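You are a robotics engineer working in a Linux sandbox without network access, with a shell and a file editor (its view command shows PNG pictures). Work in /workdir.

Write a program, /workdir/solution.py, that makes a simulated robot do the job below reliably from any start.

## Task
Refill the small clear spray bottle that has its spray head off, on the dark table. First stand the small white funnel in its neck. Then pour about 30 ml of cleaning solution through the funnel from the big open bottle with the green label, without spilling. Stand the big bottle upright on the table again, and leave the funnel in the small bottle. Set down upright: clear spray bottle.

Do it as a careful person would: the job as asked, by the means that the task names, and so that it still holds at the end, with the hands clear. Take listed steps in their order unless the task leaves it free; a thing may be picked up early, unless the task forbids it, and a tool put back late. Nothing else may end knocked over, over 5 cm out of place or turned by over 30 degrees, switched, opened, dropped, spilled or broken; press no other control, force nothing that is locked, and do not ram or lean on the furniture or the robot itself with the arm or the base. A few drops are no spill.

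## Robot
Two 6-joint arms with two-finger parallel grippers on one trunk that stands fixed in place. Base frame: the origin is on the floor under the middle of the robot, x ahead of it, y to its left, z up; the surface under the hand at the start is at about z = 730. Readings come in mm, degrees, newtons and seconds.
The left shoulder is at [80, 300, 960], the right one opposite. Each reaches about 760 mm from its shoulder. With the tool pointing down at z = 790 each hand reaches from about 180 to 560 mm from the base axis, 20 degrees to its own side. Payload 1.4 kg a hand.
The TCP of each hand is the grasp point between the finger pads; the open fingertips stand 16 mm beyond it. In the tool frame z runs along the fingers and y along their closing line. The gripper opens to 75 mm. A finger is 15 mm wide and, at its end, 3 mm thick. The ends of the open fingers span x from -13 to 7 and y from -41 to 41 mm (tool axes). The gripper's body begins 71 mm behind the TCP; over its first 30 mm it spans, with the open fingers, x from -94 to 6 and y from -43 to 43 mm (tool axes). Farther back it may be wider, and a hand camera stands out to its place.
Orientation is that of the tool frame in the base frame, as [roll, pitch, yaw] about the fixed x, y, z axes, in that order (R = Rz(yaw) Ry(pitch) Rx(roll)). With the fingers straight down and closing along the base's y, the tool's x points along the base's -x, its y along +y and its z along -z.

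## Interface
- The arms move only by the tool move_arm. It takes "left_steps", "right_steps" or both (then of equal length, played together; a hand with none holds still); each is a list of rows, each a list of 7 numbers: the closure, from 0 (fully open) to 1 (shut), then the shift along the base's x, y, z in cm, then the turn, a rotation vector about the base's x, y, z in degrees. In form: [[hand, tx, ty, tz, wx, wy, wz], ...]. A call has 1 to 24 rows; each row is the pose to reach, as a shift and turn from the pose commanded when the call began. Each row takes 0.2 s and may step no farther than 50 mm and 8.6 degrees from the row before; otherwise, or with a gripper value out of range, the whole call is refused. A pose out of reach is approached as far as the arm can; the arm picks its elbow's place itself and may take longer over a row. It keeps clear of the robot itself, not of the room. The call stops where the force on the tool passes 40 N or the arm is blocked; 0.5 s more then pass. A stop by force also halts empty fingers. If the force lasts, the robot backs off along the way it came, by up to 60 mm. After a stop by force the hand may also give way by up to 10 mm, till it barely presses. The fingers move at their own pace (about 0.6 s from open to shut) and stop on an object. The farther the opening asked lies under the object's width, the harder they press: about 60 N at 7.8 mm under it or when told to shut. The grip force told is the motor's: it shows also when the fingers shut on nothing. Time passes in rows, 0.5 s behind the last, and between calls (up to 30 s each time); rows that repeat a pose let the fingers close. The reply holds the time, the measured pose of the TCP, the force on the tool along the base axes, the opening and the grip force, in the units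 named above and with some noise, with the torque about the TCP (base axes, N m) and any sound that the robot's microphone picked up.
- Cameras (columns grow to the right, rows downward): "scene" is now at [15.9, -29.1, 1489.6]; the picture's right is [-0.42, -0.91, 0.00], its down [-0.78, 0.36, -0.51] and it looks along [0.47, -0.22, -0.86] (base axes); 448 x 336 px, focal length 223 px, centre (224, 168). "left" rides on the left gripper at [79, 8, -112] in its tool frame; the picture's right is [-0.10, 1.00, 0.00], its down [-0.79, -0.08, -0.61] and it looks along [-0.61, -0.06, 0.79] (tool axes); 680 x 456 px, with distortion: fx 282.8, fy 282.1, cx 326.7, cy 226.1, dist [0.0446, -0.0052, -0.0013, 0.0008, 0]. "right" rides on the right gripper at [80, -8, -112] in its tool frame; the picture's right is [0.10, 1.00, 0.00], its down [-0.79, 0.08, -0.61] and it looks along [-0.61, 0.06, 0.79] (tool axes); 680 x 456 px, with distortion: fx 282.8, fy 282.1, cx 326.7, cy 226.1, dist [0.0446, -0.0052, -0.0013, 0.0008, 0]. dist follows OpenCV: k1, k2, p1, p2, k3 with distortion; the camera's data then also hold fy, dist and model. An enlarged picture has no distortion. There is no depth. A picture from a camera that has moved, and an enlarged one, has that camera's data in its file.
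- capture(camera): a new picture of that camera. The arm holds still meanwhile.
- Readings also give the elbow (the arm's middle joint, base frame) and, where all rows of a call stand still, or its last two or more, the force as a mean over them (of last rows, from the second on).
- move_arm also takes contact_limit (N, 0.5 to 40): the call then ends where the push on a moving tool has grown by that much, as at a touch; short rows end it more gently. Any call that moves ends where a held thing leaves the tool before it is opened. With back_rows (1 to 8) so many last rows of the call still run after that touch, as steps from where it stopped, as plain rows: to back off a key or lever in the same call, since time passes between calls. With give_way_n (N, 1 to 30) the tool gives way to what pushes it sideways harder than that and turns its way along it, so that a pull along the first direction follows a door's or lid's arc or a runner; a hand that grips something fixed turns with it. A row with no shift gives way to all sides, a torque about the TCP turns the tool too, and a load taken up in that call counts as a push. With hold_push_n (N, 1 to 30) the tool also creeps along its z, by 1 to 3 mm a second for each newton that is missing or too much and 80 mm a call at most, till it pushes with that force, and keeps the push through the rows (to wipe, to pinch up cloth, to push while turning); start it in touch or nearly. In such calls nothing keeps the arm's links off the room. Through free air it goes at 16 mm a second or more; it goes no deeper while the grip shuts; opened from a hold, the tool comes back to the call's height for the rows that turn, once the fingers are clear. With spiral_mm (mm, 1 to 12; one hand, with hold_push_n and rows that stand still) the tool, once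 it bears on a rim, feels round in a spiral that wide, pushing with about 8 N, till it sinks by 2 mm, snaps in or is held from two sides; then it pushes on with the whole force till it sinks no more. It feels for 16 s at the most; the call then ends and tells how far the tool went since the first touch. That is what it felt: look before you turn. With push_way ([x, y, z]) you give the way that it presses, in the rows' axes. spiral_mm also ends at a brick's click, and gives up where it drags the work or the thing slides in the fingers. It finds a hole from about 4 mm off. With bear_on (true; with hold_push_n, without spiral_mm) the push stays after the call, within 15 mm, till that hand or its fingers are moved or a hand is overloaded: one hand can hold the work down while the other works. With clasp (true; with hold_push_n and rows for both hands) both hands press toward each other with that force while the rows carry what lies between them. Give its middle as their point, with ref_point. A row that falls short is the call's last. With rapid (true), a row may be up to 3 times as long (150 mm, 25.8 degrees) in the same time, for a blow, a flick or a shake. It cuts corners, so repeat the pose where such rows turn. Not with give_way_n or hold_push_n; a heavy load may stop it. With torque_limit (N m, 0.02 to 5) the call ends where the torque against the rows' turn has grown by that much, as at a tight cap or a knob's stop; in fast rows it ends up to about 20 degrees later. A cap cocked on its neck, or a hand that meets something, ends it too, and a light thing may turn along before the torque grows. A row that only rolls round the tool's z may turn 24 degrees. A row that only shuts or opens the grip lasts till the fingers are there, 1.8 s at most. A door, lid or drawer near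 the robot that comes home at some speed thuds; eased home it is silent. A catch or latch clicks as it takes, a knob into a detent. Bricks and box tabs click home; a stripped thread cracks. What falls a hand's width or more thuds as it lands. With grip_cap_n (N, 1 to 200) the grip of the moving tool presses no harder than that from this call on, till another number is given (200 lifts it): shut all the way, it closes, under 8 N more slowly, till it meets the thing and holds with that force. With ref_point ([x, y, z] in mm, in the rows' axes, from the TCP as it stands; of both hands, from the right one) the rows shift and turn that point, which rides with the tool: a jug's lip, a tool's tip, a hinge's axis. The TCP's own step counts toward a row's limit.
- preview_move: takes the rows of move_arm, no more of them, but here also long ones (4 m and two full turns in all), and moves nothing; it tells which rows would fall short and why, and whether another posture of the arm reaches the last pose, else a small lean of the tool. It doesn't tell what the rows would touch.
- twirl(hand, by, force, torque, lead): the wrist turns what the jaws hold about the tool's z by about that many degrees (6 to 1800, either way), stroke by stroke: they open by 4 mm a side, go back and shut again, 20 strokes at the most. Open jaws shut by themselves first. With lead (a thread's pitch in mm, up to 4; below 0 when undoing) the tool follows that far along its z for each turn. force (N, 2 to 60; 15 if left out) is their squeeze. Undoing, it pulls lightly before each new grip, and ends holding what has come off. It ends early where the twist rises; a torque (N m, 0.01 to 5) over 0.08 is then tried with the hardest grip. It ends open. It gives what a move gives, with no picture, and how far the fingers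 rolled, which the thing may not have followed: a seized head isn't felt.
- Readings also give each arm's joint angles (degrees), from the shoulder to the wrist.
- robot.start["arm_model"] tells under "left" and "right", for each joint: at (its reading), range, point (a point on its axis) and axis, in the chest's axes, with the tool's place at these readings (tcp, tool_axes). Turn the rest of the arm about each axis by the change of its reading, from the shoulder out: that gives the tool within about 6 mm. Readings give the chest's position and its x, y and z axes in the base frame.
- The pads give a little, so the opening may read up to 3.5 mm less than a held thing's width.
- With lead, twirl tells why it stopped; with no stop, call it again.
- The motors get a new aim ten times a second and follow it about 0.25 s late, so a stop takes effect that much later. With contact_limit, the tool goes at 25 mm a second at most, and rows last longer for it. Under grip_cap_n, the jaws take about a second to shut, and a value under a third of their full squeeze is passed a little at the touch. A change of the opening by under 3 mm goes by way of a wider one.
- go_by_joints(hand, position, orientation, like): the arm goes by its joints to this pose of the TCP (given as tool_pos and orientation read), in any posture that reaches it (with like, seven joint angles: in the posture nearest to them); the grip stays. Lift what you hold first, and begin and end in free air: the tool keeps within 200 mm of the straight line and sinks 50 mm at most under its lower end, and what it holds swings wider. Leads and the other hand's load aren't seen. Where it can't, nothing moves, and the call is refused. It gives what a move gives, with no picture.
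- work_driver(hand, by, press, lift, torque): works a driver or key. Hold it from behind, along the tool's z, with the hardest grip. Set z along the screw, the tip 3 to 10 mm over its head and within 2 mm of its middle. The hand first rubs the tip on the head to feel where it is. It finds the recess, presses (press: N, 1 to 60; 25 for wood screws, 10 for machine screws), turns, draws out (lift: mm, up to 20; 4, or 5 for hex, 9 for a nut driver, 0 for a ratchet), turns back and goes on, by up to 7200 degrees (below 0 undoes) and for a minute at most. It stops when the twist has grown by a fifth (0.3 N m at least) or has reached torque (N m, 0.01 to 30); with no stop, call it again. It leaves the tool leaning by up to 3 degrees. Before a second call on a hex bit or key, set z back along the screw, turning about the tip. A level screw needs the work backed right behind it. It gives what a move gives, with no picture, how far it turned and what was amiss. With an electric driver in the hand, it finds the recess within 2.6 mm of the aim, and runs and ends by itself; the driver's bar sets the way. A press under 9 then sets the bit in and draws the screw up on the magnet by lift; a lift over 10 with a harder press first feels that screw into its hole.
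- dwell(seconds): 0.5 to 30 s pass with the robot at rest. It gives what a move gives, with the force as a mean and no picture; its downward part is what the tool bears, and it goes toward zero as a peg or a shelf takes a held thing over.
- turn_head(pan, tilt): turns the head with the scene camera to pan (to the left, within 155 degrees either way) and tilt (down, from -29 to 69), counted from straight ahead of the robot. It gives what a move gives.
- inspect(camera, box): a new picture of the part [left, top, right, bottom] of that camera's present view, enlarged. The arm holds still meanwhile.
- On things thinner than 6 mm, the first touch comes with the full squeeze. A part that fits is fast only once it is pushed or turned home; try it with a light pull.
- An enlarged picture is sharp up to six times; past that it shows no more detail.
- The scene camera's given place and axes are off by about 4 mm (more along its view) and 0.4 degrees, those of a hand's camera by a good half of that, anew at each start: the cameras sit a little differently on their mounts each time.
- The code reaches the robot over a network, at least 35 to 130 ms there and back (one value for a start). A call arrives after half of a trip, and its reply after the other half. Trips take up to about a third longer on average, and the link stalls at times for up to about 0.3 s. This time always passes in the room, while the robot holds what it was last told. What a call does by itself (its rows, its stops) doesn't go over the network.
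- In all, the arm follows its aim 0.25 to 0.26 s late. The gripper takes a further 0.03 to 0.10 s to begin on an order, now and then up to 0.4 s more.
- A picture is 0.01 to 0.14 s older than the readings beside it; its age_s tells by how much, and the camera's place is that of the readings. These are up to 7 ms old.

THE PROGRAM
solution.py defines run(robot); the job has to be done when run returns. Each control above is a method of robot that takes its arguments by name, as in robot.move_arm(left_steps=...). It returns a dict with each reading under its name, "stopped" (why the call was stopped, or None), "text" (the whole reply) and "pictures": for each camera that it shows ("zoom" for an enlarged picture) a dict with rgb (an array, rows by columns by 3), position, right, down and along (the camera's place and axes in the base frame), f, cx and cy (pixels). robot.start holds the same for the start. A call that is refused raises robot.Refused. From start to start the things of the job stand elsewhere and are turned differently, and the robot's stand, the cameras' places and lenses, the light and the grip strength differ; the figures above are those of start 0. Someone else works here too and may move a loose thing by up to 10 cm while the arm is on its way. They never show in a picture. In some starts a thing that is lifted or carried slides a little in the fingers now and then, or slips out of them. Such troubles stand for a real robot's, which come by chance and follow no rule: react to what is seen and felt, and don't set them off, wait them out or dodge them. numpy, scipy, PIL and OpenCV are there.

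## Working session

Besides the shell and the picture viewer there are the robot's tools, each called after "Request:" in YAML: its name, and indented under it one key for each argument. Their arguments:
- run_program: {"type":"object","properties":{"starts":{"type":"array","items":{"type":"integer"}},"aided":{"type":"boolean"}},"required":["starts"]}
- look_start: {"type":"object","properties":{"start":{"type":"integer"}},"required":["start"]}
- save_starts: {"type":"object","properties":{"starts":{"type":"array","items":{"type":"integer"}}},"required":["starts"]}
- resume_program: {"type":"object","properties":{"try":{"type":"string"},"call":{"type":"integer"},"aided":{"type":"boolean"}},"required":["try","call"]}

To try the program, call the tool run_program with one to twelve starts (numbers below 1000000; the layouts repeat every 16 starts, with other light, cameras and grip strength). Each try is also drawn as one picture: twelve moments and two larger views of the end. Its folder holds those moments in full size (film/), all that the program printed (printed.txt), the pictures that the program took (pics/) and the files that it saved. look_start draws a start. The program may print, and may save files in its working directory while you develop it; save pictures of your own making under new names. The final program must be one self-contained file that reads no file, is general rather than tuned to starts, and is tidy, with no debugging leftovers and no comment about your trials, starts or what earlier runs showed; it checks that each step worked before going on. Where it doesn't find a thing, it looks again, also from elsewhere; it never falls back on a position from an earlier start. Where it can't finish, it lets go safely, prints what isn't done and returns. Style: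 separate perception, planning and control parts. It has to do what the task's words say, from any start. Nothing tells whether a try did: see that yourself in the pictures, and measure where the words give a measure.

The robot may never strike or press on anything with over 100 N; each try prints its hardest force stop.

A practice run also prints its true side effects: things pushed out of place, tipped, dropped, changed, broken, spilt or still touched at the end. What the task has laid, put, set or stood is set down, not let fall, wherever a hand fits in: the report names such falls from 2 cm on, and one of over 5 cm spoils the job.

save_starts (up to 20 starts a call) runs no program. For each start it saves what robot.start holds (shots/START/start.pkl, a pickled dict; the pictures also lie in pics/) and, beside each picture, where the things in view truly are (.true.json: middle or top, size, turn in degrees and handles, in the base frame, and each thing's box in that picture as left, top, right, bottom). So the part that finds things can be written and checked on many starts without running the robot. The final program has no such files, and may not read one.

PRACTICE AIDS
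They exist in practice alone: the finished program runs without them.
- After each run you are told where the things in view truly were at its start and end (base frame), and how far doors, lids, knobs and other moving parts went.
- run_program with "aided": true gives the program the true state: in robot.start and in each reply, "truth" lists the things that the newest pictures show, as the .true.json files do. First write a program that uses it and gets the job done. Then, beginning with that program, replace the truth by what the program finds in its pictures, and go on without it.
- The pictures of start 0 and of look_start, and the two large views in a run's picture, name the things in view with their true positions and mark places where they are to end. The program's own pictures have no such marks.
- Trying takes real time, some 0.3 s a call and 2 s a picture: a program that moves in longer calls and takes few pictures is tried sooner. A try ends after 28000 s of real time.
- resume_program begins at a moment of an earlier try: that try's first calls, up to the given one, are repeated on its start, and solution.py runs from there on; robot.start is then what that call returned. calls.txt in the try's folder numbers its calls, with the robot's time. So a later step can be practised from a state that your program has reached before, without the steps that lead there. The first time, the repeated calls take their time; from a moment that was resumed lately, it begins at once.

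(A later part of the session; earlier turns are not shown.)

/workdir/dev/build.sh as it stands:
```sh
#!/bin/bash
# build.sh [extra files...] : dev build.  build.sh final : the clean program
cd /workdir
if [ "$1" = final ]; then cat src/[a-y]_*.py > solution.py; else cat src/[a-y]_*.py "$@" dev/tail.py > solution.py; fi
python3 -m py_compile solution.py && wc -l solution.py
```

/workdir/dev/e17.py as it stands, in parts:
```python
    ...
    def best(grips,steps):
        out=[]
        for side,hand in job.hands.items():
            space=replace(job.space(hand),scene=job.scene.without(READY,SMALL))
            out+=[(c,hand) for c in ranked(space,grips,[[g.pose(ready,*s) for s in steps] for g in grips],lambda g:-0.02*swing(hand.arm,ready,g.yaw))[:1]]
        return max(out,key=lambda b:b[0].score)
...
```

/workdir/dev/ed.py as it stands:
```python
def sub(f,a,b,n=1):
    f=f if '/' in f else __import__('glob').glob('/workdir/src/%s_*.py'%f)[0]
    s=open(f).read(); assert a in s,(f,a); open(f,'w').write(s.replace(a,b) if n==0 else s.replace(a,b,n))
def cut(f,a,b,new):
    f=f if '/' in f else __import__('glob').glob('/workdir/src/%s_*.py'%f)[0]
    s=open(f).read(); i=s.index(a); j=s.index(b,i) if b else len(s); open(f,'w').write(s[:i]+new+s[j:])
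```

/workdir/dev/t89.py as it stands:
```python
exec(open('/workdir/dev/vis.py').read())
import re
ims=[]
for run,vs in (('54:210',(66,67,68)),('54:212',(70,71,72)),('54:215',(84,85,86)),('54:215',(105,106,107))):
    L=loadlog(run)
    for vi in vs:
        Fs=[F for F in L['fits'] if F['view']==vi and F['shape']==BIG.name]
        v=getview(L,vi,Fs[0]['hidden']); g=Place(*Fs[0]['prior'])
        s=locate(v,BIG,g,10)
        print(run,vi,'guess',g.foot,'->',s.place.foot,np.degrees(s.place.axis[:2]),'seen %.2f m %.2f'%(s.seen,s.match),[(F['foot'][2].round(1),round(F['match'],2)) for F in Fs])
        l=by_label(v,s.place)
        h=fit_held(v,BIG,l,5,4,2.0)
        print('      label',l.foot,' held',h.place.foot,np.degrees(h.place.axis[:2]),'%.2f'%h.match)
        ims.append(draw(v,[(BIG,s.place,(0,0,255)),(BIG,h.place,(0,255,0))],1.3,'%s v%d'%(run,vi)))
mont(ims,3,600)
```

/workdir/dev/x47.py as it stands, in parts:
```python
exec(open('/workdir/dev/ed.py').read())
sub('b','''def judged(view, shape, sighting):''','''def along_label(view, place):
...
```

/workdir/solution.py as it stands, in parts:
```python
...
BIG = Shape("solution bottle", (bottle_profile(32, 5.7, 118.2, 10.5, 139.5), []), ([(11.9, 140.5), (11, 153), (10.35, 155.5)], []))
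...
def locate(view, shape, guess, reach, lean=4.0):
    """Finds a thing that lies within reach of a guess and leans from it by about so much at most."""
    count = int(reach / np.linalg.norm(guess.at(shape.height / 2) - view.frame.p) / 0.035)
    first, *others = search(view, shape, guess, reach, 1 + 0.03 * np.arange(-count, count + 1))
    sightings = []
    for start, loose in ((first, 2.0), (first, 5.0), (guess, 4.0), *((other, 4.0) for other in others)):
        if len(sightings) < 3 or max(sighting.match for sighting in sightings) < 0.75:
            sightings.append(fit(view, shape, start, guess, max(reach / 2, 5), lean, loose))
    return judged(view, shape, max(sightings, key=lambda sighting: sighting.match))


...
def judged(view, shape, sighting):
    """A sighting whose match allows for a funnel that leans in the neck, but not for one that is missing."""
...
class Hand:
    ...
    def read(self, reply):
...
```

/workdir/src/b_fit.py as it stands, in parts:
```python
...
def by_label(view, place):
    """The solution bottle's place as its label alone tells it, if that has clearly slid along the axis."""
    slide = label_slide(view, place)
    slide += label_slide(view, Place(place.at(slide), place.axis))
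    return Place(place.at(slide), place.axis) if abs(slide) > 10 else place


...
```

View /workdir/dev/m.png

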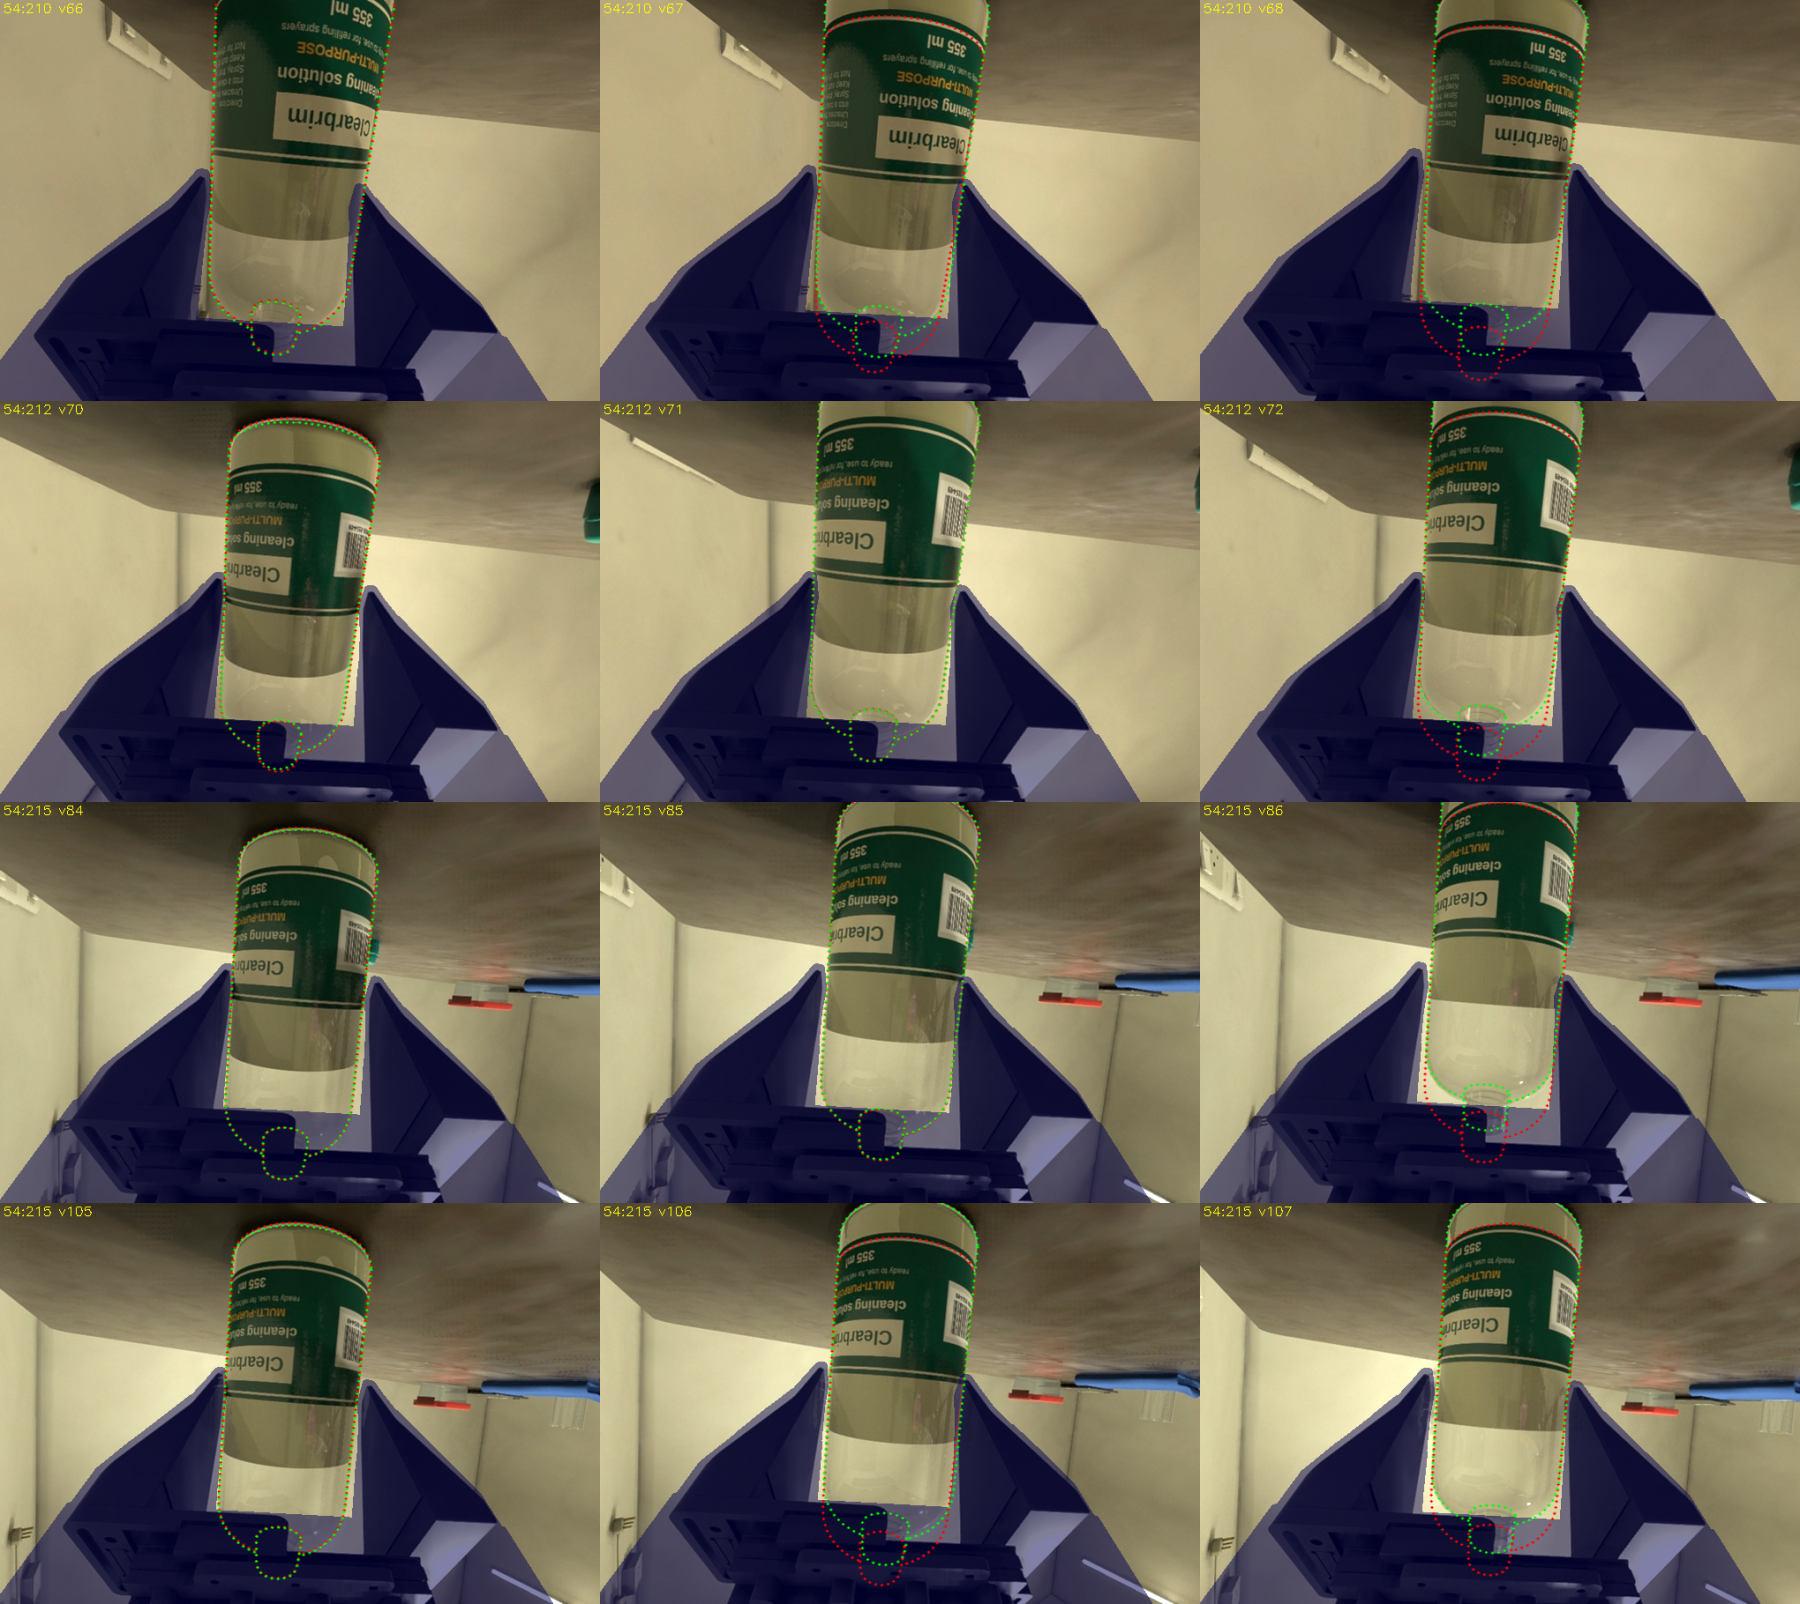

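```bash
cd /workdir; python3 - <<'E'
exec(open('/workdir/dev/ed.py').read())
sub('b','''    return judged(view, shape, max(sightings, key=lambda sighting: sighting.match))
''','''    best = judged(view, shape, max(sightings, key=lambda sighting: sighting.match))
    return replace(best, place=by_label(view, best.place)) if shape is BIG else best  # its label's edge looks like a foot
''')
E
python3 dev/t89.py | grep -v label | cut -c1-120; cp -r src dev/src_ctx16a; dev/build.sh final; awk 'length>140' solution.py | wc -l; python3 -m pyflakes solution.py
```

```text
54:210 66 guess [ 772.03 -281.99  720.5 ] -> [ 770.11 -281.14  720.5 ] [3.32 3.55] seen 0.53 m 0.70 [(np.float64(720.4),
54:210 67 guess [ 770.06 -281.13  720.52] -> [ 768.24 -280.39  719.87] [6.02 3.17] seen 0.66 m 0.73 [(np.float64(734.9),
54:210 68 guess [ 769.97 -279.65  735.43] -> [ 769.24 -279.67  721.71] [4.77 3.25] seen 0.64 m 0.82 [(np.float64(734.5),
54:212 70 guess [ 771.33 -272.99  732.31] -> [ 771.32 -273.13  733.56] [ 0.44 -0.24] seen 0.71 m 0.81 [(np.float64(733.5
54:212 71 guess [ 771.17 -273.07  733.47] -> [ 771.12 -275.84  732.48] [-0.24 -0.31] seen 0.54 m 0.73 [(np.float64(746.9
54:212 72 guess [ 768.91 -276.16  746.78] -> [ 769.46 -276.52  733.1 ] [ 1.37 -0.05] seen 0.66 m 0.74 [(np.float64(747.5
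54:215 84 guess [ 679.92 -222.1   740.9 ] -> [ 679.24 -221.82  742.19] [-1.79  0.68] seen 0.64 m 0.86 [(np.float64(742.2
54:215 85 guess [ 679.25 -221.83  742.19] -> [ 679.31 -222.54  742.32] [-1.46  0.93] seen 0.55 m 0.83 [(np.float64(756.6
54:215 86 guess [ 677.72 -222.87  756.6 ] -> [ 678.45 -223.4   742.25] [-0.26  1.55] seen 0.58 m 0.80 [(np.float64(756.3
54:215 105 guess [ 671.64 -222.38  740.3 ] -> [ 671.82 -225.5   741.75] [-1.83  0.88] seen 0.66 m 0.87 [(np.float64(741.
54:215 106 guess [ 671.84 -225.49  741.76] -> [ 669.75 -227.06  739.79] [-0.65  1.73] seen 0.55 m 0.85 [(np.float64(754.
54:215 107 guess [ 669.64 -226.58  754.78] -> [ 669.4  -224.02  741.05] [0.32 2.07] seen 0.70 m 0.77 [(np.float64(753.5)
2120 solution.py
0
python3.13: No module named pyflakes
```

Request:
run_program:
  starts: [220,221,222,223,224,225,226,227,228,229,230,231]

```text
start 220: the program ran to its end; ended at 179 s after 164 calls; force stops 0; side effects: none; picture: runs/055_start220/film.png
truly, at the start (base frame, mm): small white funnel middle [358.0, 188.0, 760.0], turned 158.0 degrees; white-topped spray bottle middle [483.0, 66.0, 777.0], turned -79.0 degrees; solution bottle middle [528.0, 299.0, 808.0], turned -23.0 degrees; dark table top [253.0, 595.0, 730.0], turned -135.0 degrees; pink spray button middle [473.0, 146.0, 837.0], slid to -0.0 (shut 0.0, open 5.0); pink spray head middle [473.0, 146.0, 805.0], turned -95.0 degrees; purple spray button middle [508.0, 192.0, 837.0], slid to -0.0 (shut 0.0, open 5.0); purple spray head middle [508.0, 192.0, 805.0], turned 15.0 degrees; white spray button middle [383.0, 48.0, 740.0], slid to -0.0 (shut 0.0, open 5.0); dip tube of the white head middle [410.0, 126.0, 736.0], turned to 0.1 degrees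 (shut -32.0, open 32.0); pink-topped spray bottle middle [473.0, 146.0, 776.0], turned -95.0 degrees; white spray head middle [393.0, 78.0, 740.0], turned 161.0 degrees; dip tube of the pink head middle [474.0, 150.0, 756.0], turned to -0.1 degrees (shut -32.0, open 32.0); purple-topped spray bottle middle [508.0, 192.0, 776.0], turned 15.0 degrees; dip tube of the purple head middle [506.0, 189.0, 756.0], turned to -0.1 degrees (shut -32.0, open 32.0)
truly, at the end (base frame, mm): small white funnel middle [483.0, 66.0, 828.0], turned 171.0 degrees; white-topped spray bottle middle [483.0, 66.0, 777.0], turned -79.0 degrees; solution bottle middle [534.0, 296.0, 808.0], turned -24.0 degrees; dark table top [253.0, 595.0, 730.0], turned -135.0 degrees; pink spray button middle [473.0, 146.0, 837.0], slid to -0.0 (shut 0.0, open 5.0); purple spray button middle [508.0, 192.0, 837.0], slid to -0.0 (shut 0.0, open 5.0); pink spray head middle [473.0, 146.0, 805.0], turned -95.0 degrees; purple spray head middle [508.0, 192.0, 805.0], turned 15.0 degrees; pink-topped spray bottle middle [473.0, 146.0, 776.0], turned -95.0 degrees; dip tube of the white head middle [410.0, 126.0, 736.0], turned to 0.1 degrees (shut -32.0, open 32.0); purple-topped spray bottle middle [508.0, 192.0, 776.0], turned 15.0 degrees; dip tube of the pink head middle [474.0, 150.0, 756.0], turned to -0.1 degrees (shut -32.0, open 32.0)
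truly, parts that move: pink spray button slides from 0 (shut) to 5 (open) mm: -0 at the start, -0 to -0 on the way, -0 at the end; purple spray button slides from 0 (shut) to 5 (open) mm: -0 at the start, -0 to -0 on the way, -0 at the end; white spray button slides from 0 (shut) to 5 (open) mm: -0 at the start, -0 to -0 on the way, -0 at the end; dip tube of the white head turns from -32 (shut) to 32 (open) degrees: 0.1 at the start, 0.1 to 0.1 on the way, 0.1 at the end; dip tube of the pink head turns from -32 (shut) to 32 (open) degrees: -0.1 at the start, -0.1 to -0.1 on the way, -0.1 at the end; dip tube of the purple head turns from -32 (shut) to 32 (open) degrees: -0.1 at the start, -0.1 to -0.1 on the way, -0.1 at the end; flip lid of the solution bottle turns from 0 (shut) to 150 (open) degrees: -0 at the start, -0 to -0 on the way, -0 at the end
Done: the funnel stands in the spray bottle, which holds about 29 ml.

start 221: the program ran to its end; ended at 260 s after 216 calls; force stops 0; side effects: none; picture: runs/055_start221/film.png
truly, at the start (base frame, mm): small white funnel middle [364.0, -25.0, 760.0], turned 17.0 degrees; white-topped spray bottle middle [496.0, -96.0, 777.0], turned -83.0 degrees; solution bottle middle [704.0, -269.0, 808.0], turned 170.0 degrees; dark table top [650.0, 292.0, 730.0], turned 180.0 degrees; pink spray button middle [462.0, -181.0, 837.0], slid to -0.0 (shut 0.0, open 5.0); pink spray head middle [462.0, -181.0, 805.0], turned -140.0 degrees; white spray button middle [360.0, -258.0, 740.0], slid to -0.0 (shut 0.0, open 5.0); white spray head middle [391.0, -250.0, 740.0], turned 104.0 degrees; purple spray button middle [519.0, -173.0, 837.0], slid to -0.0 (shut 0.0, open 5.0); pink-topped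 spray bottle middle [462.0, -181.0, 776.0], turned -140.0 degrees; purple spray head middle [519.0, -173.0, 805.0], turned -30.0 degrees; dip tube of the white head middle [440.0, -234.0, 741.0], turned to -0.1 degrees (shut -32.0, open 32.0); dip tube of the pink head middle [465.0, -179.0, 756.0], turned to -0.1 degrees (shut -32.0, open 32.0); purple-topped spray bottle middle [519.0, -173.0, 776.0], turned -30.0 degrees; dip tube of the purple head middle [515.0, -175.0, 756.0], turned to -0.1 degrees (shut -32.0, open 32.0)
truly, at the end (base frame, mm): small white funnel middle [496.0, -96.0, 828.0], turned 10.0 degrees; white-topped spray bottle middle [496.0, -96.0, 777.0], turned -83.0 degrees; solution bottle middle [676.0, -264.0, 808.0], turned 169.0 degrees; dark table top [650.0, 292.0, 730.0], turned 180.0 degrees; pink spray button middle [462.0, -181.0, 837.0], slid to -0.0 (shut 0.0, open 5.0); pink spray head middle [462.0, -181.0, 805.0], turned -140.0 degrees; white spray button middle [360.0, -258.0, 740.0], slid to -0.0 (shut 0.0, open 5.0); white spray head middle [391.0, -250.0, 740.0], turned 104.0 degrees; purple spray button middle [519.0, -173.0, 837.0], slid to -0.0 (shut 0.0, open 5.0); dip tube of the white head middle [440.0, -234.0, 741.0], turned to -0.1 degrees (shut -32.0, open 32.0); pink-topped spray bottle middle [462.0, -181.0, 776.0], turned -140.0 degrees; purple spray head middle [519.0, -173.0, 805.0], turned -30.0 degrees; dip tube of the pink head middle [465.0, -179.0, 756.0], turned to -0.1 degrees (shut -32.0, open 32.0); purple-topped spray bottle middle [519.0, -173.0, 776.0], turned -30.0 degrees
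truly, parts that move: pink spray button slides from 0 (shut) to 5 (open) mm: -0 at the start, -0 to -0 on the way, -0 at the end; white spray button slides from 0 (shut) to 5 (open) mm: -0 at the start, -0 to -0 on the way, -0 at the end; purple spray button slides from 0 (shut) to 5 (open) mm: -0 at the start, -0 to -0 on the way, -0 at the end; dip tube of the white head turns from -32 (shut) to 32 (open) degrees: -0.1 at the start, -0.1 to -0.1 on the way, -0.1 at the end; dip tube of the pink head turns from -32 (shut) to 32 (open) degrees: -0.1 at the start, -0.1 to -0.1 on the way, -0.1 at the end; dip tube of the purple head turns from -32 (shut) to 32 (open) degrees: -0.1 at the start, -0.1 to -0.1 on the way, -0.1 at the end; flip lid of the solution bottle turns from 0 (shut) to 150 (open) degrees: -0 at the start, -0 to -0 on the way, -0 at the end
Trouble: the solution bottle has slid in the fingers.
Done: the funnel stands in the spray bottle, which holds about 28 ml.

start 222: the program ran to its end; ended at 176 s after 180 calls; force stops 0; side effects: none; picture: runs/055_start222/film.png
truly, at the start (base frame, mm): small white funnel middle [480.0, -115.0, 760.0], turned 177.0 degrees; white-topped spray bottle middle [515.0, -209.0, 777.0], turned -49.0 degrees; solution bottle middle [737.0, -209.0, 808.0], turned -90.0 degrees; dark table top [600.0, 242.0, 730.0], turned 180.0 degrees; white spray button middle [421.0, -333.0, 741.0], slid to -0.0 (shut 0.0, open 5.0); pink spray head middle [534.0, -318.0, 805.0], turned -140.0 degrees; white spray head middle [453.0, -327.0, 740.0], turned 99.0 degrees; purple spray button middle [589.0, -309.0, 837.0], slid to -0.0 (shut 0.0, open 5.0); pink-topped spray bottle middle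 [534.0, -318.0, 776.0], turned -140.0 degrees; dip tube of the white head middle [502.0, -314.0, 738.0], turned to -0.0 degrees (shut -32.0, open 32.0); blue spray button middle [470.0, 600.0, 837.0], slid to -0.0 (shut 0.0, open 5.0); purple spray head middle [589.0, -309.0, 805.0], turned -30.0 degrees; dip tube of the pink head middle [537.0, -316.0, 756.0], turned to -0.0 degrees (shut -32.0, open 32.0); blue spray head middle [470.0, 600.0, 805.0], turned 0.0 degrees; purple-topped spray bottle middle [589.0, -309.0, 776.0], turned -30.0 degrees; blue-topped spray bottle middle [470.0, 600.0, 776.0], turned 0.0 degrees
truly, at the end (base frame, mm): small white funnel middle [515.0, -209.0, 828.0], turned 177.0 degrees; white-topped spray bottle middle [515.0, -209.0, 777.0], turned -49.0 degrees; solution bottle middle [741.0, -209.0, 808.0], turned -79.0 degrees; dark table top [600.0, 242.0, 730.0], turned 180.0 degrees; pink spray button middle [534.0, -318.0, 837.0], slid to -0.0 (shut 0.0, open 5.0); white spray button middle [421.0, -333.0, 741.0], slid to -0.0 (shut 0.0, open 5.0); white spray head middle [453.0, -327.0, 740.0], turned 99.0 degrees; pink spray head middle [534.0, -318.0, 805.0], turned -140.0 degrees; purple spray button middle [589.0, -309.0, 837.0], slid to -0.0 (shut 0.0, open 5.0)
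truly, parts that move: white spray button slides from 0 (shut) to 5 (open) mm: -0 at the start, -0 to -0 on the way, -0 at the end; purple spray button slides from 0 (shut) to 5 (open) mm: -0 at the start, -0 to -0 on the way, -0 at the end; dip tube of the white head turns from -32 (shut) to 32 (open) degrees: -0 at the start, -0 to -0 on the way, -0 at the end; blue spray button slides from 0 (shut) to 5 (open) mm: -0 at the start, -0 to -0 on the way, -0 at the end; dip tube of the pink head turns from -32 (shut) to 32 (open) degrees: -0 at the start, -0 to -0 on the way, -0 at the end; dip tube of the purple head turns from -32 (shut) to 32 (open) degrees: -0.1 at the start, -0.1 to -0.1 on the way, -0.1 at the end; pink spray button slides from 0 (shut) to 5 (open) mm: -0 at the start, -0 to -0 on the way, -0 at the end; flip lid of the solution bottle turns from 0 (shut) to 150 (open) degrees: -0 at the start, -0 to -0 on the way, -0 at the end
Done: the funnel stands in the spray bottle, which holds about 32 ml.

start 223: the program ran to its end; ended at 191 s after 169 calls; force stops 0; side effects: none; picture: runs/055_start223/film.png
truly, at the start (base frame, mm): small white funnel middle [373.0, -209.0, 760.0], turned 146.0 degrees; white-topped spray bottle middle [409.0, -364.0, 777.0], turned 30.0 degrees; solution bottle middle [740.0, -258.0, 808.0], turned 37.0 degrees; dark table top [650.0, 192.0, 730.0], turned -180.0 degrees; white spray head middle [352.0, -362.0, 740.0], turned 132.0 degrees; dip tube of the white head middle [313.0, -395.0, 737.0], turned to 0.3 degrees (shut -32.0, open 32.0); white spray button middle [375.0, -341.0, 740.0], slid to -0.0 (shut 0.0, open 5.0); pink spray button middle [583.0, -333.0, 837.0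], slid to -0.0 (shut 0.0, open 5.0); pink spray head middle [583.0, -333.0, 805.0], turned -140.0 degrees; blue spray button middle [520.0, 550.0, 837.0], slid to -0.0 (shut 0.0, open 5.0); blue spray head middle [520.0, 550.0, 805.0], turned 0.0 degrees; pink-topped spray bottle middle [583.0, -333.0, 776.0], turned -140.0 degrees; purple spray button middle [639.0, -324.0, 837.0], slid to -0.0 (shut 0.0, open 5.0); dip tube of the pink head middle [586.0, -331.0, 756.0], turned to -0.1 degrees (shut -32.0, open 32.0); purple spray head middle [639.0, -324.0, 805.0], turned -30.0 degrees; blue-topped spray bottle middle [520.0, 550.0, 776.0], turned 0.0 degrees
truly, at the end (base frame, mm): small white funnel middle [409.0, -364.0, 828.0], turned 119.0 degrees; white-topped spray bottle middle [409.0, -364.0, 777.0], turned 30.0 degrees; solution bottle middle [739.0, -260.0, 808.0], turned 38.0 degrees; dark table top [650.0, 192.0, 730.0], turned -180.0 degrees; dip tube of the white head middle [313.0, -395.0, 737.0], turned to 0.3 degrees (shut -32.0, open 32.0); white spray head middle [352.0, -362.0, 740.0], turned 132.0 degrees; white spray button middle [375.0, -341.0, 740.0], slid to -0.0 (shut 0.0, open 5.0); pink spray button middle [583.0, -333.0, 837.0], slid to -0.0 (shut 0.0, open 5.0); pink spray head middle [583.0, -333.0, 805.0], turned -140.0 degrees
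truly, parts that move: dip tube of the white head turns from -32 (shut) to 32 (open) degrees: 0.3 at the start, 0.3 to 0.3 on the way, 0.3 at the end; white spray button slides from 0 (shut) to 5 (open) mm: -0 at the start, -0 to -0 on the way, -0 at the end; pink spray button slides from 0 (shut) to 5 (open) mm: -0 at the start, -0 to -0 on the way, -0 at the end; blue spray button slides from 0 (shut) to 5 (open) mm: -0 at the start, -0 to -0 on the way, -0 at the end; purple spray button slides from 0 (shut) to 5 (open) mm: -0 at the start, -0 to -0 on the way, -0 at the end; dip tube of the pink head turns from -32 (shut) to 32 (open) degrees: -0.1 at the start, -0.1 to -0.1 on the way, -0.1 at the end; dip tube of the purple head turns from -32 (shut) to 32 (open) degrees: -0.1 at the start, -0.1 to -0.1 on the way, -0.1 at the end; flip lid of the solution bottle turns from 0 (shut) to 150 (open) degrees: -0 at the start, -0 to -0 on the way, -0 at the end
Done: the funnel stands in the spray bottle, which holds about 31 ml.

start 224: the program ran to its end; ended at 275 s after 254 calls; force stops 0; side effects: none; picture: runs/055_start224/film.png
truly, at the start (base frame, mm): small white funnel middle [412.0, -72.0, 760.0], turned 173.0 degrees; white-topped spray bottle middle [318.0, -72.0, 777.0], turned -176.0 degrees; solution bottle middle [583.0, -88.0, 808.0], turned 130.0 degrees; dark table top [600.0, 292.0, 730.0], turned 180.0 degrees; pink spray button middle [419.0, -181.0, 837.0], slid to -0.0 (shut 0.0, open 5.0); pink spray head middle [419.0, -181.0, 805.0], turned -140.0 degrees; purple spray button middle [476.0, -173.0, 837.0], slid to -0.0 (shut 0.0, open 5.0); white spray button middle [280.0, -197.0, 740.0], slid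 to -0.0 (shut 0.0, open 5.0); white spray head middle [309.0, -184.0, 740.0], turned 115.0 degrees; purple spray head middle [476.0, -173.0, 805.0], turned -30.0 degrees; pink-topped spray bottle middle [419.0, -181.0, 776.0], turned -140.0 degrees; dip tube of the white head middle [356.0, -164.0, 736.0], turned to 0.1 degrees (shut -32.0, open 32.0); dip tube of the pink head middle [422.0, -179.0, 756.0], turned to -0.1 degrees (shut -32.0, open 32.0); purple-topped spray bottle middle [476.0, -173.0, 776.0], turned -30.0 degrees; dip tube of the purple head middle [472.0, -175.0, 756.0], turned to -0.1 degrees (shut -32.0, open 32.0); blue spray button middle [470.0, 650.0, 837.0], slid to -0.0 (shut 0.0, open 5.0)
truly, at the end (base frame, mm): small white funnel middle [318.0, -72.0, 828.0], turned 88.0 degrees; white-topped spray bottle middle [318.0, -72.0, 777.0], turned -176.0 degrees; solution bottle middle [585.0, -90.0, 808.0], turned 123.0 degrees; dark table top [600.0, 292.0, 730.0], turned 180.0 degrees; pink spray button middle [419.0, -181.0, 837.0], slid to -0.0 (shut 0.0, open 5.0); pink spray head middle [419.0, -181.0, 805.0], turned -140.0 degrees; white spray head middle [309.0, -184.0, 740.0], turned 115.0 degrees; purple spray button middle [476.0, -173.0, 837.0], slid to -0.0 (shut 0.0, open 5.0); purple spray head middle [476.0, -173.0, 805.0], turned -30.0 degrees; pink-topped spray bottle middle [419.0, -181.0, 776.0], turned -140.0 degrees; dip tube of the white head middle [356.0, -164.0, 736.0], turned to 0.1 degrees (shut -32.0, open 32.0); dip tube of the pink head middle [422.0, -179.0, 756.0], turned to -0.1 degrees (shut -32.0, open 32.0); purple-topped spray bottle middle [476.0, -173.0, 776.0], turned -30.0 degrees; dip tube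 of the purple head middle [472.0, -175.0, 756.0], turned to -0.1 degrees (shut -32.0, open 32.0)
truly, parts that move: pink spray button slides from 0 (shut) to 5 (open) mm: -0 at the start, -0 to -0 on the way, -0 at the end; purple spray button slides from 0 (shut) to 5 (open) mm: -0 at the start, -0 to -0 on the way, -0 at the end; white spray button slides from 0 (shut) to 5 (open) mm: -0 at the start, -0 to -0 on the way, -0 at the end; dip tube of the white head turns from -32 (shut) to 32 (open) degrees: 0.1 at the start, 0.1 to 0.1 on the way, 0.1 at the end; dip tube of the pink head turns from -32 (shut) to 32 (open) degrees: -0.1 at the start, -0.1 to -0.1 on the way, -0.1 at the end; dip tube of the purple head turns from -32 (shut) to 32 (open) degrees: -0.1 at the start, -0.1 to -0.1 on the way, -0.1 at the end; blue spray button slides from 0 (shut) to 5 (open) mm: -0 at the start, -0 to -0 on the way, -0 at the end; flip lid of the solution bottle turns from 0 (shut) to 150 (open) degrees: -0 at the start, -0 to -0 on the way, -0 at the end
Trouble: the funnel isn't where it was.
Done: the funnel stands in the spray bottle, which holds about 31 ml.

start 225: the program ran to its end; ended at 227 s after 210 calls; force stops 0; side effects: none; picture: runs/055_start225/film.png
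truly, at the start (base frame, mm): small white funnel middle [311.0, -199.0, 760.0], turned 94.0 degrees; white-topped spray bottle middle [403.0, -244.0, 777.0], turned -152.0 degrees; solution bottle middle [678.0, -285.0, 808.0], turned -49.0 degrees; dark table top [600.0, 192.0, 730.0], turned -180.0 degrees; pink spray button middle [497.0, -281.0, 837.0], slid to -0.0 (shut 0.0, open 5.0); white spray button middle [385.0, -331.0, 741.0], slid to -0.0 (shut 0.0, open 5.0); pink spray head middle [497.0, -281.0, 805.0], turned -140.0 degrees; white spray head middle [415.0, -320.0, 740.0], turned -71.0 degrees; purple spray button middle [554.0, -273.0, 837.0], slid to -0.0 (shut 0.0, open 5.0); pink-topped spray bottle middle [497.0, -281.0, 776.0], turned -140.0 degrees; dip tube of the white head middle [464.0, -306.0, 737.0], turned to 0.0 degrees (shut -32.0, open 32.0); blue spray button middle [470.0, 550.0, 837.0], slid to -0.0 (shut 0.0, open 5.0); purple spray head middle [554.0, -273.0, 805.0], turned -30.0 degrees; dip tube of the pink head middle [500.0, -279.0, 756.0], turned to -0.1 degrees (shut -32.0, open 32.0); blue spray head middle [470.0, 550.0, 805.0], turned 0.0 degrees; purple-topped spray bottle middle [554.0, -273.0, 776.0], turned -30.0 degrees
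truly, at the end (base frame, mm): small white funnel middle [403.0, -244.0, 828.0], turned 77.0 degrees; white-topped spray bottle middle [403.0, -244.0, 777.0], turned -152.0 degrees; solution bottle middle [676.0, -288.0, 808.0], turned -50.0 degrees; dark table top [600.0, 192.0, 730.0], turned -180.0 degrees; pink spray button middle [497.0, -281.0, 837.0], slid to -0.0 (shut 0.0, open 5.0); pink spray head middle [497.0, -281.0, 805.0], turned -140.0 degrees; white spray button middle [385.0, -331.0, 741.0], slid to -0.0 (shut 0.0, open 5.0); white spray head middle [415.0, -320.0, 740.0], turned -71.0 degrees; purple spray button middle [554.0, -273.0, 837.0], slid to -0.0 (shut 0.0, open 5.0); pink-topped spray bottle middle [497.0, -281.0, 776.0], turned -140.0 degrees; dip tube of the white head middle [464.0, -306.0, 737.0], turned to 0.0 degrees (shut -32.0, open 32.0); purple spray head middle [554.0, -273.0, 805.0], turned -30.0 degrees; dip tube of the pink head middle [500.0, -279.0, 756.0], turned to -0.1 degrees (shut -32.0, open 32.0); blue spray button middle [470.0, 550.0, 837.0], slid to -0.0 (shut 0.0, open 5.0); blue spray head middle [470.0, 550.0, 805.0], turned 0.0 degrees
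truly, parts that move: pink spray button slides from 0 (shut) to 5 (open) mm: -0 at the start, -0 to -0 on the way, -0 at the end; white spray button slides from 0 (shut) to 5 (open) mm: -0 at the start, -0 to -0 on the way, -0 at the end; purple spray button slides from 0 (shut) to 5 (open) mm: -0 at the start, -0 to -0 on the way, -0 at the end; dip tube of the white head turns from -32 (shut) to 32 (open) degrees: 0 at the start, 0 to 0 on the way, 0 at the end; blue spray button slides from 0 (shut) to 5 (open) mm: -0 at the start, -0 to -0 on the way, -0 at the end; dip tube of the pink head turns from -32 (shut) to 32 (open) degrees: -0.1 at the start, -0.1 to -0.1 on the way, -0.1 at the end; dip tube of the purple head turns from -32 (shut) to 32 (open) degrees: -0.1 at the start, -0.1 to -0.1 on the way, -0.1 at the end; flip lid of the solution bottle turns from 0 (shut) to 150 (open) degrees: -0 at the start, -0 to -0 on the way, -0 at the end
Trouble: the funnel isn't where it was.
Done: the funnel stands in the spray bottle, which holds about 33 ml.

start 226: the program ran to its end; ended at 336 s after 275 calls; force stops 0; side effects: none; picture: runs/055_start226/film.png
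truly, at the start (base frame, mm): small white funnel middle [274.0, 26.0, 760.0], turned -159.0 degrees; white-topped spray bottle middle [422.0, -76.0, 777.0], turned -60.0 degrees; solution bottle middle [780.0, -278.0, 808.0], turned -113.0 degrees; dark table top [600.0, 242.0, 730.0], turned 180.0 degrees; pink spray button middle [533.0, -151.0, 837.0], slid to -0.0 (shut 0.0, open 5.0); white spray button middle [427.0, -219.0, 740.0], slid to -0.0 (shut 0.0, open 5.0); pink spray head middle [533.0, -151.0, 805.0], turned -140.0 degrees; white spray head middle [457.0, -208.0, 740.0], turned 111.0 degrees; pink-topped spray bottle middle [533.0, -151.0, 776.0], turned -140.0 degrees; purple spray button middle [589.0, -142.0, 837.0], slid to -0.0 (shut 0.0, open 5.0); dip tube of the white head middle [504.0, -188.0, 736.0], turned to 0.4 degrees (shut -32.0, open 32.0); purple spray head middle [589.0, -142.0, 805.0], turned -30.0 degrees; dip tube of the pink head middle [536.0, -149.0, 756.0], turned to -0.1 degrees (shut -32.0, open 32.0); blue spray button middle [470.0, 600.0, 837.0], slid to -0.0 (shut 0.0, open 5.0); blue spray head middle [470.0, 600.0, 805.0], turned 0.0 degrees; purple-topped spray bottle middle [589.0, -142.0, 776.0], turned -30.0 degrees
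truly, at the end (base frame, mm): small white funnel middle [422.0, -76.0, 828.0], turned 172.0 degrees; white-topped spray bottle middle [422.0, -76.0, 777.0], turned -60.0 degrees; solution bottle middle [725.0, -279.0, 808.0], turned -108.0 degrees; dark table top [600.0, 242.0, 730.0], turned 180.0 degrees; white spray button middle [427.0, -219.0, 740.0], slid to -0.0 (shut 0.0, open 5.0); white spray head middle [457.0, -208.0, 740.0], turned 111.0 degrees; pink spray button middle [533.0, -151.0, 837.0], slid to -0.0 (shut 0.0, open 5.0); pink spray head middle [533.0, -151.0, 805.0], turned -140.0 degrees
truly, parts that move: pink spray button slides from 0 (shut) to 5 (open) mm: -0 at the start, -0 to -0 on the way, -0 at the end; white spray button slides from 0 (shut) to 5 (open) mm: -0 at the start, -0 to -0 on the way, -0 at the end; purple spray button slides from 0 (shut) to 5 (open) mm: -0 at the start, -0 to -0 on the way, -0 at the end; dip tube of the white head turns from -32 (shut) to 32 (open) degrees: 0.4 at the start, 0.4 to 0.4 on the way, 0.4 at the end; dip tube of the pink head turns from -32 (shut) to 32 (open) degrees: -0.1 at the start, -0.1 to -0.1 on the way, -0.1 at the end; blue spray button slides from 0 (shut) to 5 (open) mm: -0 at the start, -0 to -0 on the way, -0 at the end; dip tube of the purple head turns from -32 (shut) to 32 (open) degrees: -0.1 at the start, -0.1 to -0.1 on the way, -0.1 at the end; flip lid of the solution bottle turns from 0 (shut) to 150 (open) degrees: -0 at the start, -0 to -0 on the way, -0 at the end
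Trouble: the right arm can't reach [383. -81. 897.].
Done: the funnel stands in the spray bottle, which holds about 30 ml.

start 227: the program ran to its end; ended at 497 s after 455 calls; force stops 0; side effects: none; picture: runs/055_start227/film.png
truly, at the start (base frame, mm): small white funnel middle [362.0, 208.0, 760.0], turned 26.0 degrees; white-topped spray bottle middle [451.0, 3.0, 777.0], turned 51.0 degrees; solution bottle middle [476.0, 317.0, 808.0], turned 151.0 degrees; dark table top [253.0, 595.0, 730.0], turned -135.0 degrees; pink spray button middle [450.0, 124.0, 837.0], slid to -0.0 (shut 0.0, open 5.0); pink spray head middle [450.0, 124.0, 805.0], turned -95.0 degrees; purple spray button middle [485.0, 170.0, 837.0], slid to -0.0 (shut 0.0, open 5.0); purple spray head middle [485.0, 170.0, 805.0], turned 15.0 degrees; white spray button middle [366.0, 41.0, 740.0], slid to -0.0 (shut 0.0, open 5.0); pink-topped spray bottle middle [450.0, 124.0, 776.0], turned -95.0 degrees; white spray head middle [378.0, 70.0, 740.0], turned -22.0 degrees; dip tube of the white head middle [399.0, 117.0, 737.0], turned to 0.3 degrees (shut -32.0, open 32.0); dip tube of the pink head middle [451.0, 127.0, 756.0], turned to -0.1 degrees (shut -32.0, open 32.0); purple-topped spray bottle middle [485.0, 170.0, 776.0], turned 15.0 degrees; dip tube of the purple head middle [483.0, 166.0, 756.0], turned to -0.1 degrees (shut -32.0, open 32.0)
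truly, at the end (base frame, mm): small white funnel middle [452.0, 2.0, 828.0], turned 154.0 degrees; white-topped spray bottle middle [452.0, 2.0, 777.0], turned 52.0 degrees; solution bottle middle [479.0, 317.0, 808.0], turned 150.0 degrees; dark table top [253.0, 595.0, 730.0], turned -135.0 degrees; pink spray button middle [450.0, 124.0, 837.0], slid to -0.0 (shut 0.0, open 5.0); purple spray button middle [485.0, 170.0, 837.0], slid to -0.0 (shut 0.0, open 5.0); pink spray head middle [450.0, 124.0, 805.0], turned -95.0 degrees; purple spray head middle [485.0, 170.0, 805.0], turned 15.0 degrees; pink-topped spray bottle middle [450.0, 124.0, 776.0], turned -95.0 degrees; dip tube of the white head middle [399.0, 117.0, 737.0], turned to 0.3 degrees (shut -32.0, open 32.0); purple-topped spray bottle middle [485.0, 170.0, 776.0], turned 15.0 degrees; dip tube of the pink head middle [451.0, 127.0, 756.0], turned to -0.1 degrees (shut -32.0, open 32.0); dip tube of the purple head middle [483.0, 166.0, 756.0], turned to -0.1 degrees (shut -32.0, open 32.0)
truly, parts that move: pink spray button slides from 0 (shut) to 5 (open) mm: -0 at the start, -0 to -0 on the way, -0 at the end; purple spray button slides from 0 (shut) to 5 (open) mm: -0 at the start, -0 to -0 on the way, -0 at the end; white spray button slides from 0 (shut) to 5 (open) mm: -0 at the start, -0 to -0 on the way, -0 at the end; dip tube of the white head turns from -32 (shut) to 32 (open) degrees: 0.3 at the start, 0.3 to 0.3 on the way, 0.3 at the end; dip tube of the pink head turns from -32 (shut) to 32 (open) degrees: -0.1 at the start, -0.1 to -0.1 on the way, -0.1 at the end; dip tube of the purple head turns from -32 (shut) to 32 (open) degrees: -0.1 at the start, -0.1 to -0.1 on the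 way, -0.1 at the end; flip lid of the solution bottle turns from 0 (shut) to 150 (open) degrees: -0 at the start, -0 to -0 on the way, -0 at the end
Trouble: the funnel isn't where it was.
Trouble: the funnel won't go into the neck.
Trouble: the funnel won't go into the neck.
Trouble: the funnel won't go into the neck.
Trouble: this grip can't bring the funnel to the spray bottle.
Done: the funnel stands in the spray bottle, which holds about 32 ml.

start 228: the program ran to its end; ended at 241 s after 209 calls; force stops 0; side effects: none; picture: runs/055_start228/film.png
truly, at the start (base frame, mm): small white funnel middle [348.0, -4.0, 760.0], turned 159.0 degrees; white-topped spray bottle middle [494.0, -319.0, 777.0], turned -149.0 degrees; solution bottle middle [787.0, -275.0, 808.0], turned -52.0 degrees; dark table top [600.0, 192.0, 730.0], turned -180.0 degrees; white spray button middle [420.0, -278.0, 740.0], slid to -0.0 (shut 0.0, open 5.0); white spray head middle [450.0, -268.0, 740.0], turned -70.0 degrees; pink spray button middle [533.0, -227.0, 837.0], slid to -0.0 (shut 0.0, open 5.0); blue spray button middle [470.0, 550.0, 837.0], slid to -0.0 (shut 0.0, open 5.0); pink spray head middle [533.0, -227.0, 805.0], turned -140.0 degrees; blue spray head middle [470.0, 550.0, 805.0], turned 0.0 degrees; dip tube of the white head middle [499.0, -254.0, 739.0], turned to 0.1 degrees (shut -32.0, open 32.0); pink-topped spray bottle middle [533.0, -227.0, 776.0], turned -140.0 degrees; purple spray button middle [589.0, -218.0, 837.0], slid to -0.0 (shut 0.0, open 5.0); blue-topped spray bottle middle [470.0, 550.0, 776.0], turned 0.0 degrees; dip tube of the pink head middle [536.0, -225.0, 756.0], turned to -0.1 degrees (shut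 -32.0, open 32.0); purple spray head middle [589.0, -218.0, 805.0], turned -30.0 degrees
truly, at the end (base frame, mm): small white funnel middle [494.0, -319.0, 828.0], turned 106.0 degrees; white-topped spray bottle middle [494.0, -319.0, 777.0], turned -149.0 degrees; solution bottle middle [788.0, -275.0, 808.0], turned -41.0 degrees; dark table top [600.0, 192.0, 730.0], turned -180.0 degrees; white spray button middle [420.0, -278.0, 740.0], slid to -0.0 (shut 0.0, open 5.0); pink spray button middle [533.0, -227.0, 837.0], slid to -0.0 (shut 0.0, open 5.0); white spray head middle [450.0, -268.0, 740.0], turned -70.0 degrees; pink spray head middle [533.0, -227.0, 805.0], turned -140.0 degrees; blue spray button middle [470.0, 550.0, 837.0], slid to -0.0 (shut 0.0, open 5.0); dip tube of the white head middle [499.0, -254.0, 739.0], turned to 0.1 degrees (shut -32.0, open 32.0); blue spray head middle [470.0, 550.0, 805.0], turned 0.0 degrees
truly, parts that move: white spray button slides from 0 (shut) to 5 (open) mm: -0 at the start, -0 to -0 on the way, -0 at the end; pink spray button slides from 0 (shut) to 5 (open) mm: -0 at the start, -0 to -0 on the way, -0 at the end; blue spray button slides from 0 (shut) to 5 (open) mm: -0 at the start, -0 to -0 on the way, -0 at the end; dip tube of the white head turns from -32 (shut) to 32 (open) degrees: 0.1 at the start, 0.1 to 0.1 on the way, 0.1 at the end; purple spray button slides from 0 (shut) to 5 (open) mm: -0 at the start, -0 to -0 on the way, -0 at the end; dip tube of the pink head turns from -32 (shut) to 32 (open) degrees: -0.1 at the start, -0.1 to -0.1 on the way, -0.1 at the end; dip tube of the purple head turns from -32 (shut) to 32 (open) degrees: -0.1 at the start, -0.1 to -0.1 on the way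, -0.1 at the end; flip lid of the solution bottle turns from 0 (shut) to 150 (open) degrees: -0 at the start, -0 to -0 on the way, -0 at the end
Trouble: stopped in row 6 (right hand): the held thing left the tool; the commanded pose is now the measured one.
The solution bottle has slipped out of the fingers.
Done: the funnel stands in the spray bottle, which holds about 27 ml.

start 229: the program ran to its end; ended at 194 s after 177 calls; force stops 0; side effects: none; picture: runs/055_start229/film.png
truly, at the start (base frame, mm): small white funnel middle [404.0, -175.0, 760.0], turned 34.0 degrees; white-topped spray bottle middle [468.0, -337.0, 777.0], turned -92.0 degrees; solution bottle middle [686.0, -351.0, 808.0], turned 37.0 degrees; dark table top [600.0, 192.0, 730.0], turned -180.0 degrees; pink spray button middle [452.0, -281.0, 837.0], slid to -0.0 (shut 0.0, open 5.0); pink spray head middle [452.0, -281.0, 805.0], turned -140.0 degrees; white spray button middle [319.0, -286.0, 740.0], slid to -0.0 (shut 0.0, open 5.0); purple spray button middle [509.0, -273.0, 837.0], slid to -0.0 (shut 0.0, open 5.0); white spray head middle [347.0, -272.0, 740.0], turned 116.0 degrees; purple spray head middle [509.0, -273.0, 805.0], turned -30.0 degrees; pink-topped spray bottle middle [452.0, -281.0, 776.0], turned -140.0 degrees; dip tube of the white head middle [393.0, -251.0, 736.0], turned to 0.1 degrees (shut -32.0, open 32.0); dip tube of the pink head middle [455.0, -279.0, 756.0], turned to -0.1 degrees (shut -32.0, open 32.0); purple-topped spray bottle middle [509.0, -273.0, 776.0], turned -30.0 degrees; dip tube of the purple head middle [505.0, -274.0, 756.0], turned to -0.1 degrees (shut -32.0, open 32.0); blue spray button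 middle [470.0, 550.0, 837.0], slid to -0.0 (shut 0.0, open 5.0)
truly, at the end (base frame, mm): small white funnel middle [468.0, -337.0, 828.0], turned -28.0 degrees; white-topped spray bottle middle [468.0, -337.0, 777.0], turned -92.0 degrees; solution bottle middle [687.0, -349.0, 808.0], turned 31.0 degrees; dark table top [600.0, 192.0, 730.0], turned -180.0 degrees; pink spray button middle [452.0, -281.0, 837.0], slid to -0.0 (shut 0.0, open 5.0); pink spray head middle [452.0, -281.0, 805.0], turned -140.0 degrees; white spray button middle [319.0, -286.0, 740.0], slid to -0.0 (shut 0.0, open 5.0); white spray head middle [347.0, -272.0, 740.0], turned 116.0 degrees; purple spray button middle [509.0, -273.0, 837.0], slid to -0.0 (shut 0.0, open 5.0); purple spray head middle [509.0, -273.0, 805.0], turned -30.0 degrees; dip tube of the white head middle [393.0, -251.0, 736.0], turned to 0.1 degrees (shut -32.0, open 32.0); pink-topped spray bottle middle [452.0, -281.0, 776.0], turned -140.0 degrees; dip tube of the pink head middle [455.0, -279.0, 756.0], turned to -0.1 degrees (shut -32.0, open 32.0); purple-topped spray bottle middle [509.0, -273.0, 776.0], turned -30.0 degrees; blue spray button middle [470.0, 550.0, 837.0], slid to -0.0 (shut 0.0, open 5.0); dip tube of the purple head middle [505.0, -274.0, 756.0], turned to -0.1 degrees (shut -32.0, open 32.0)
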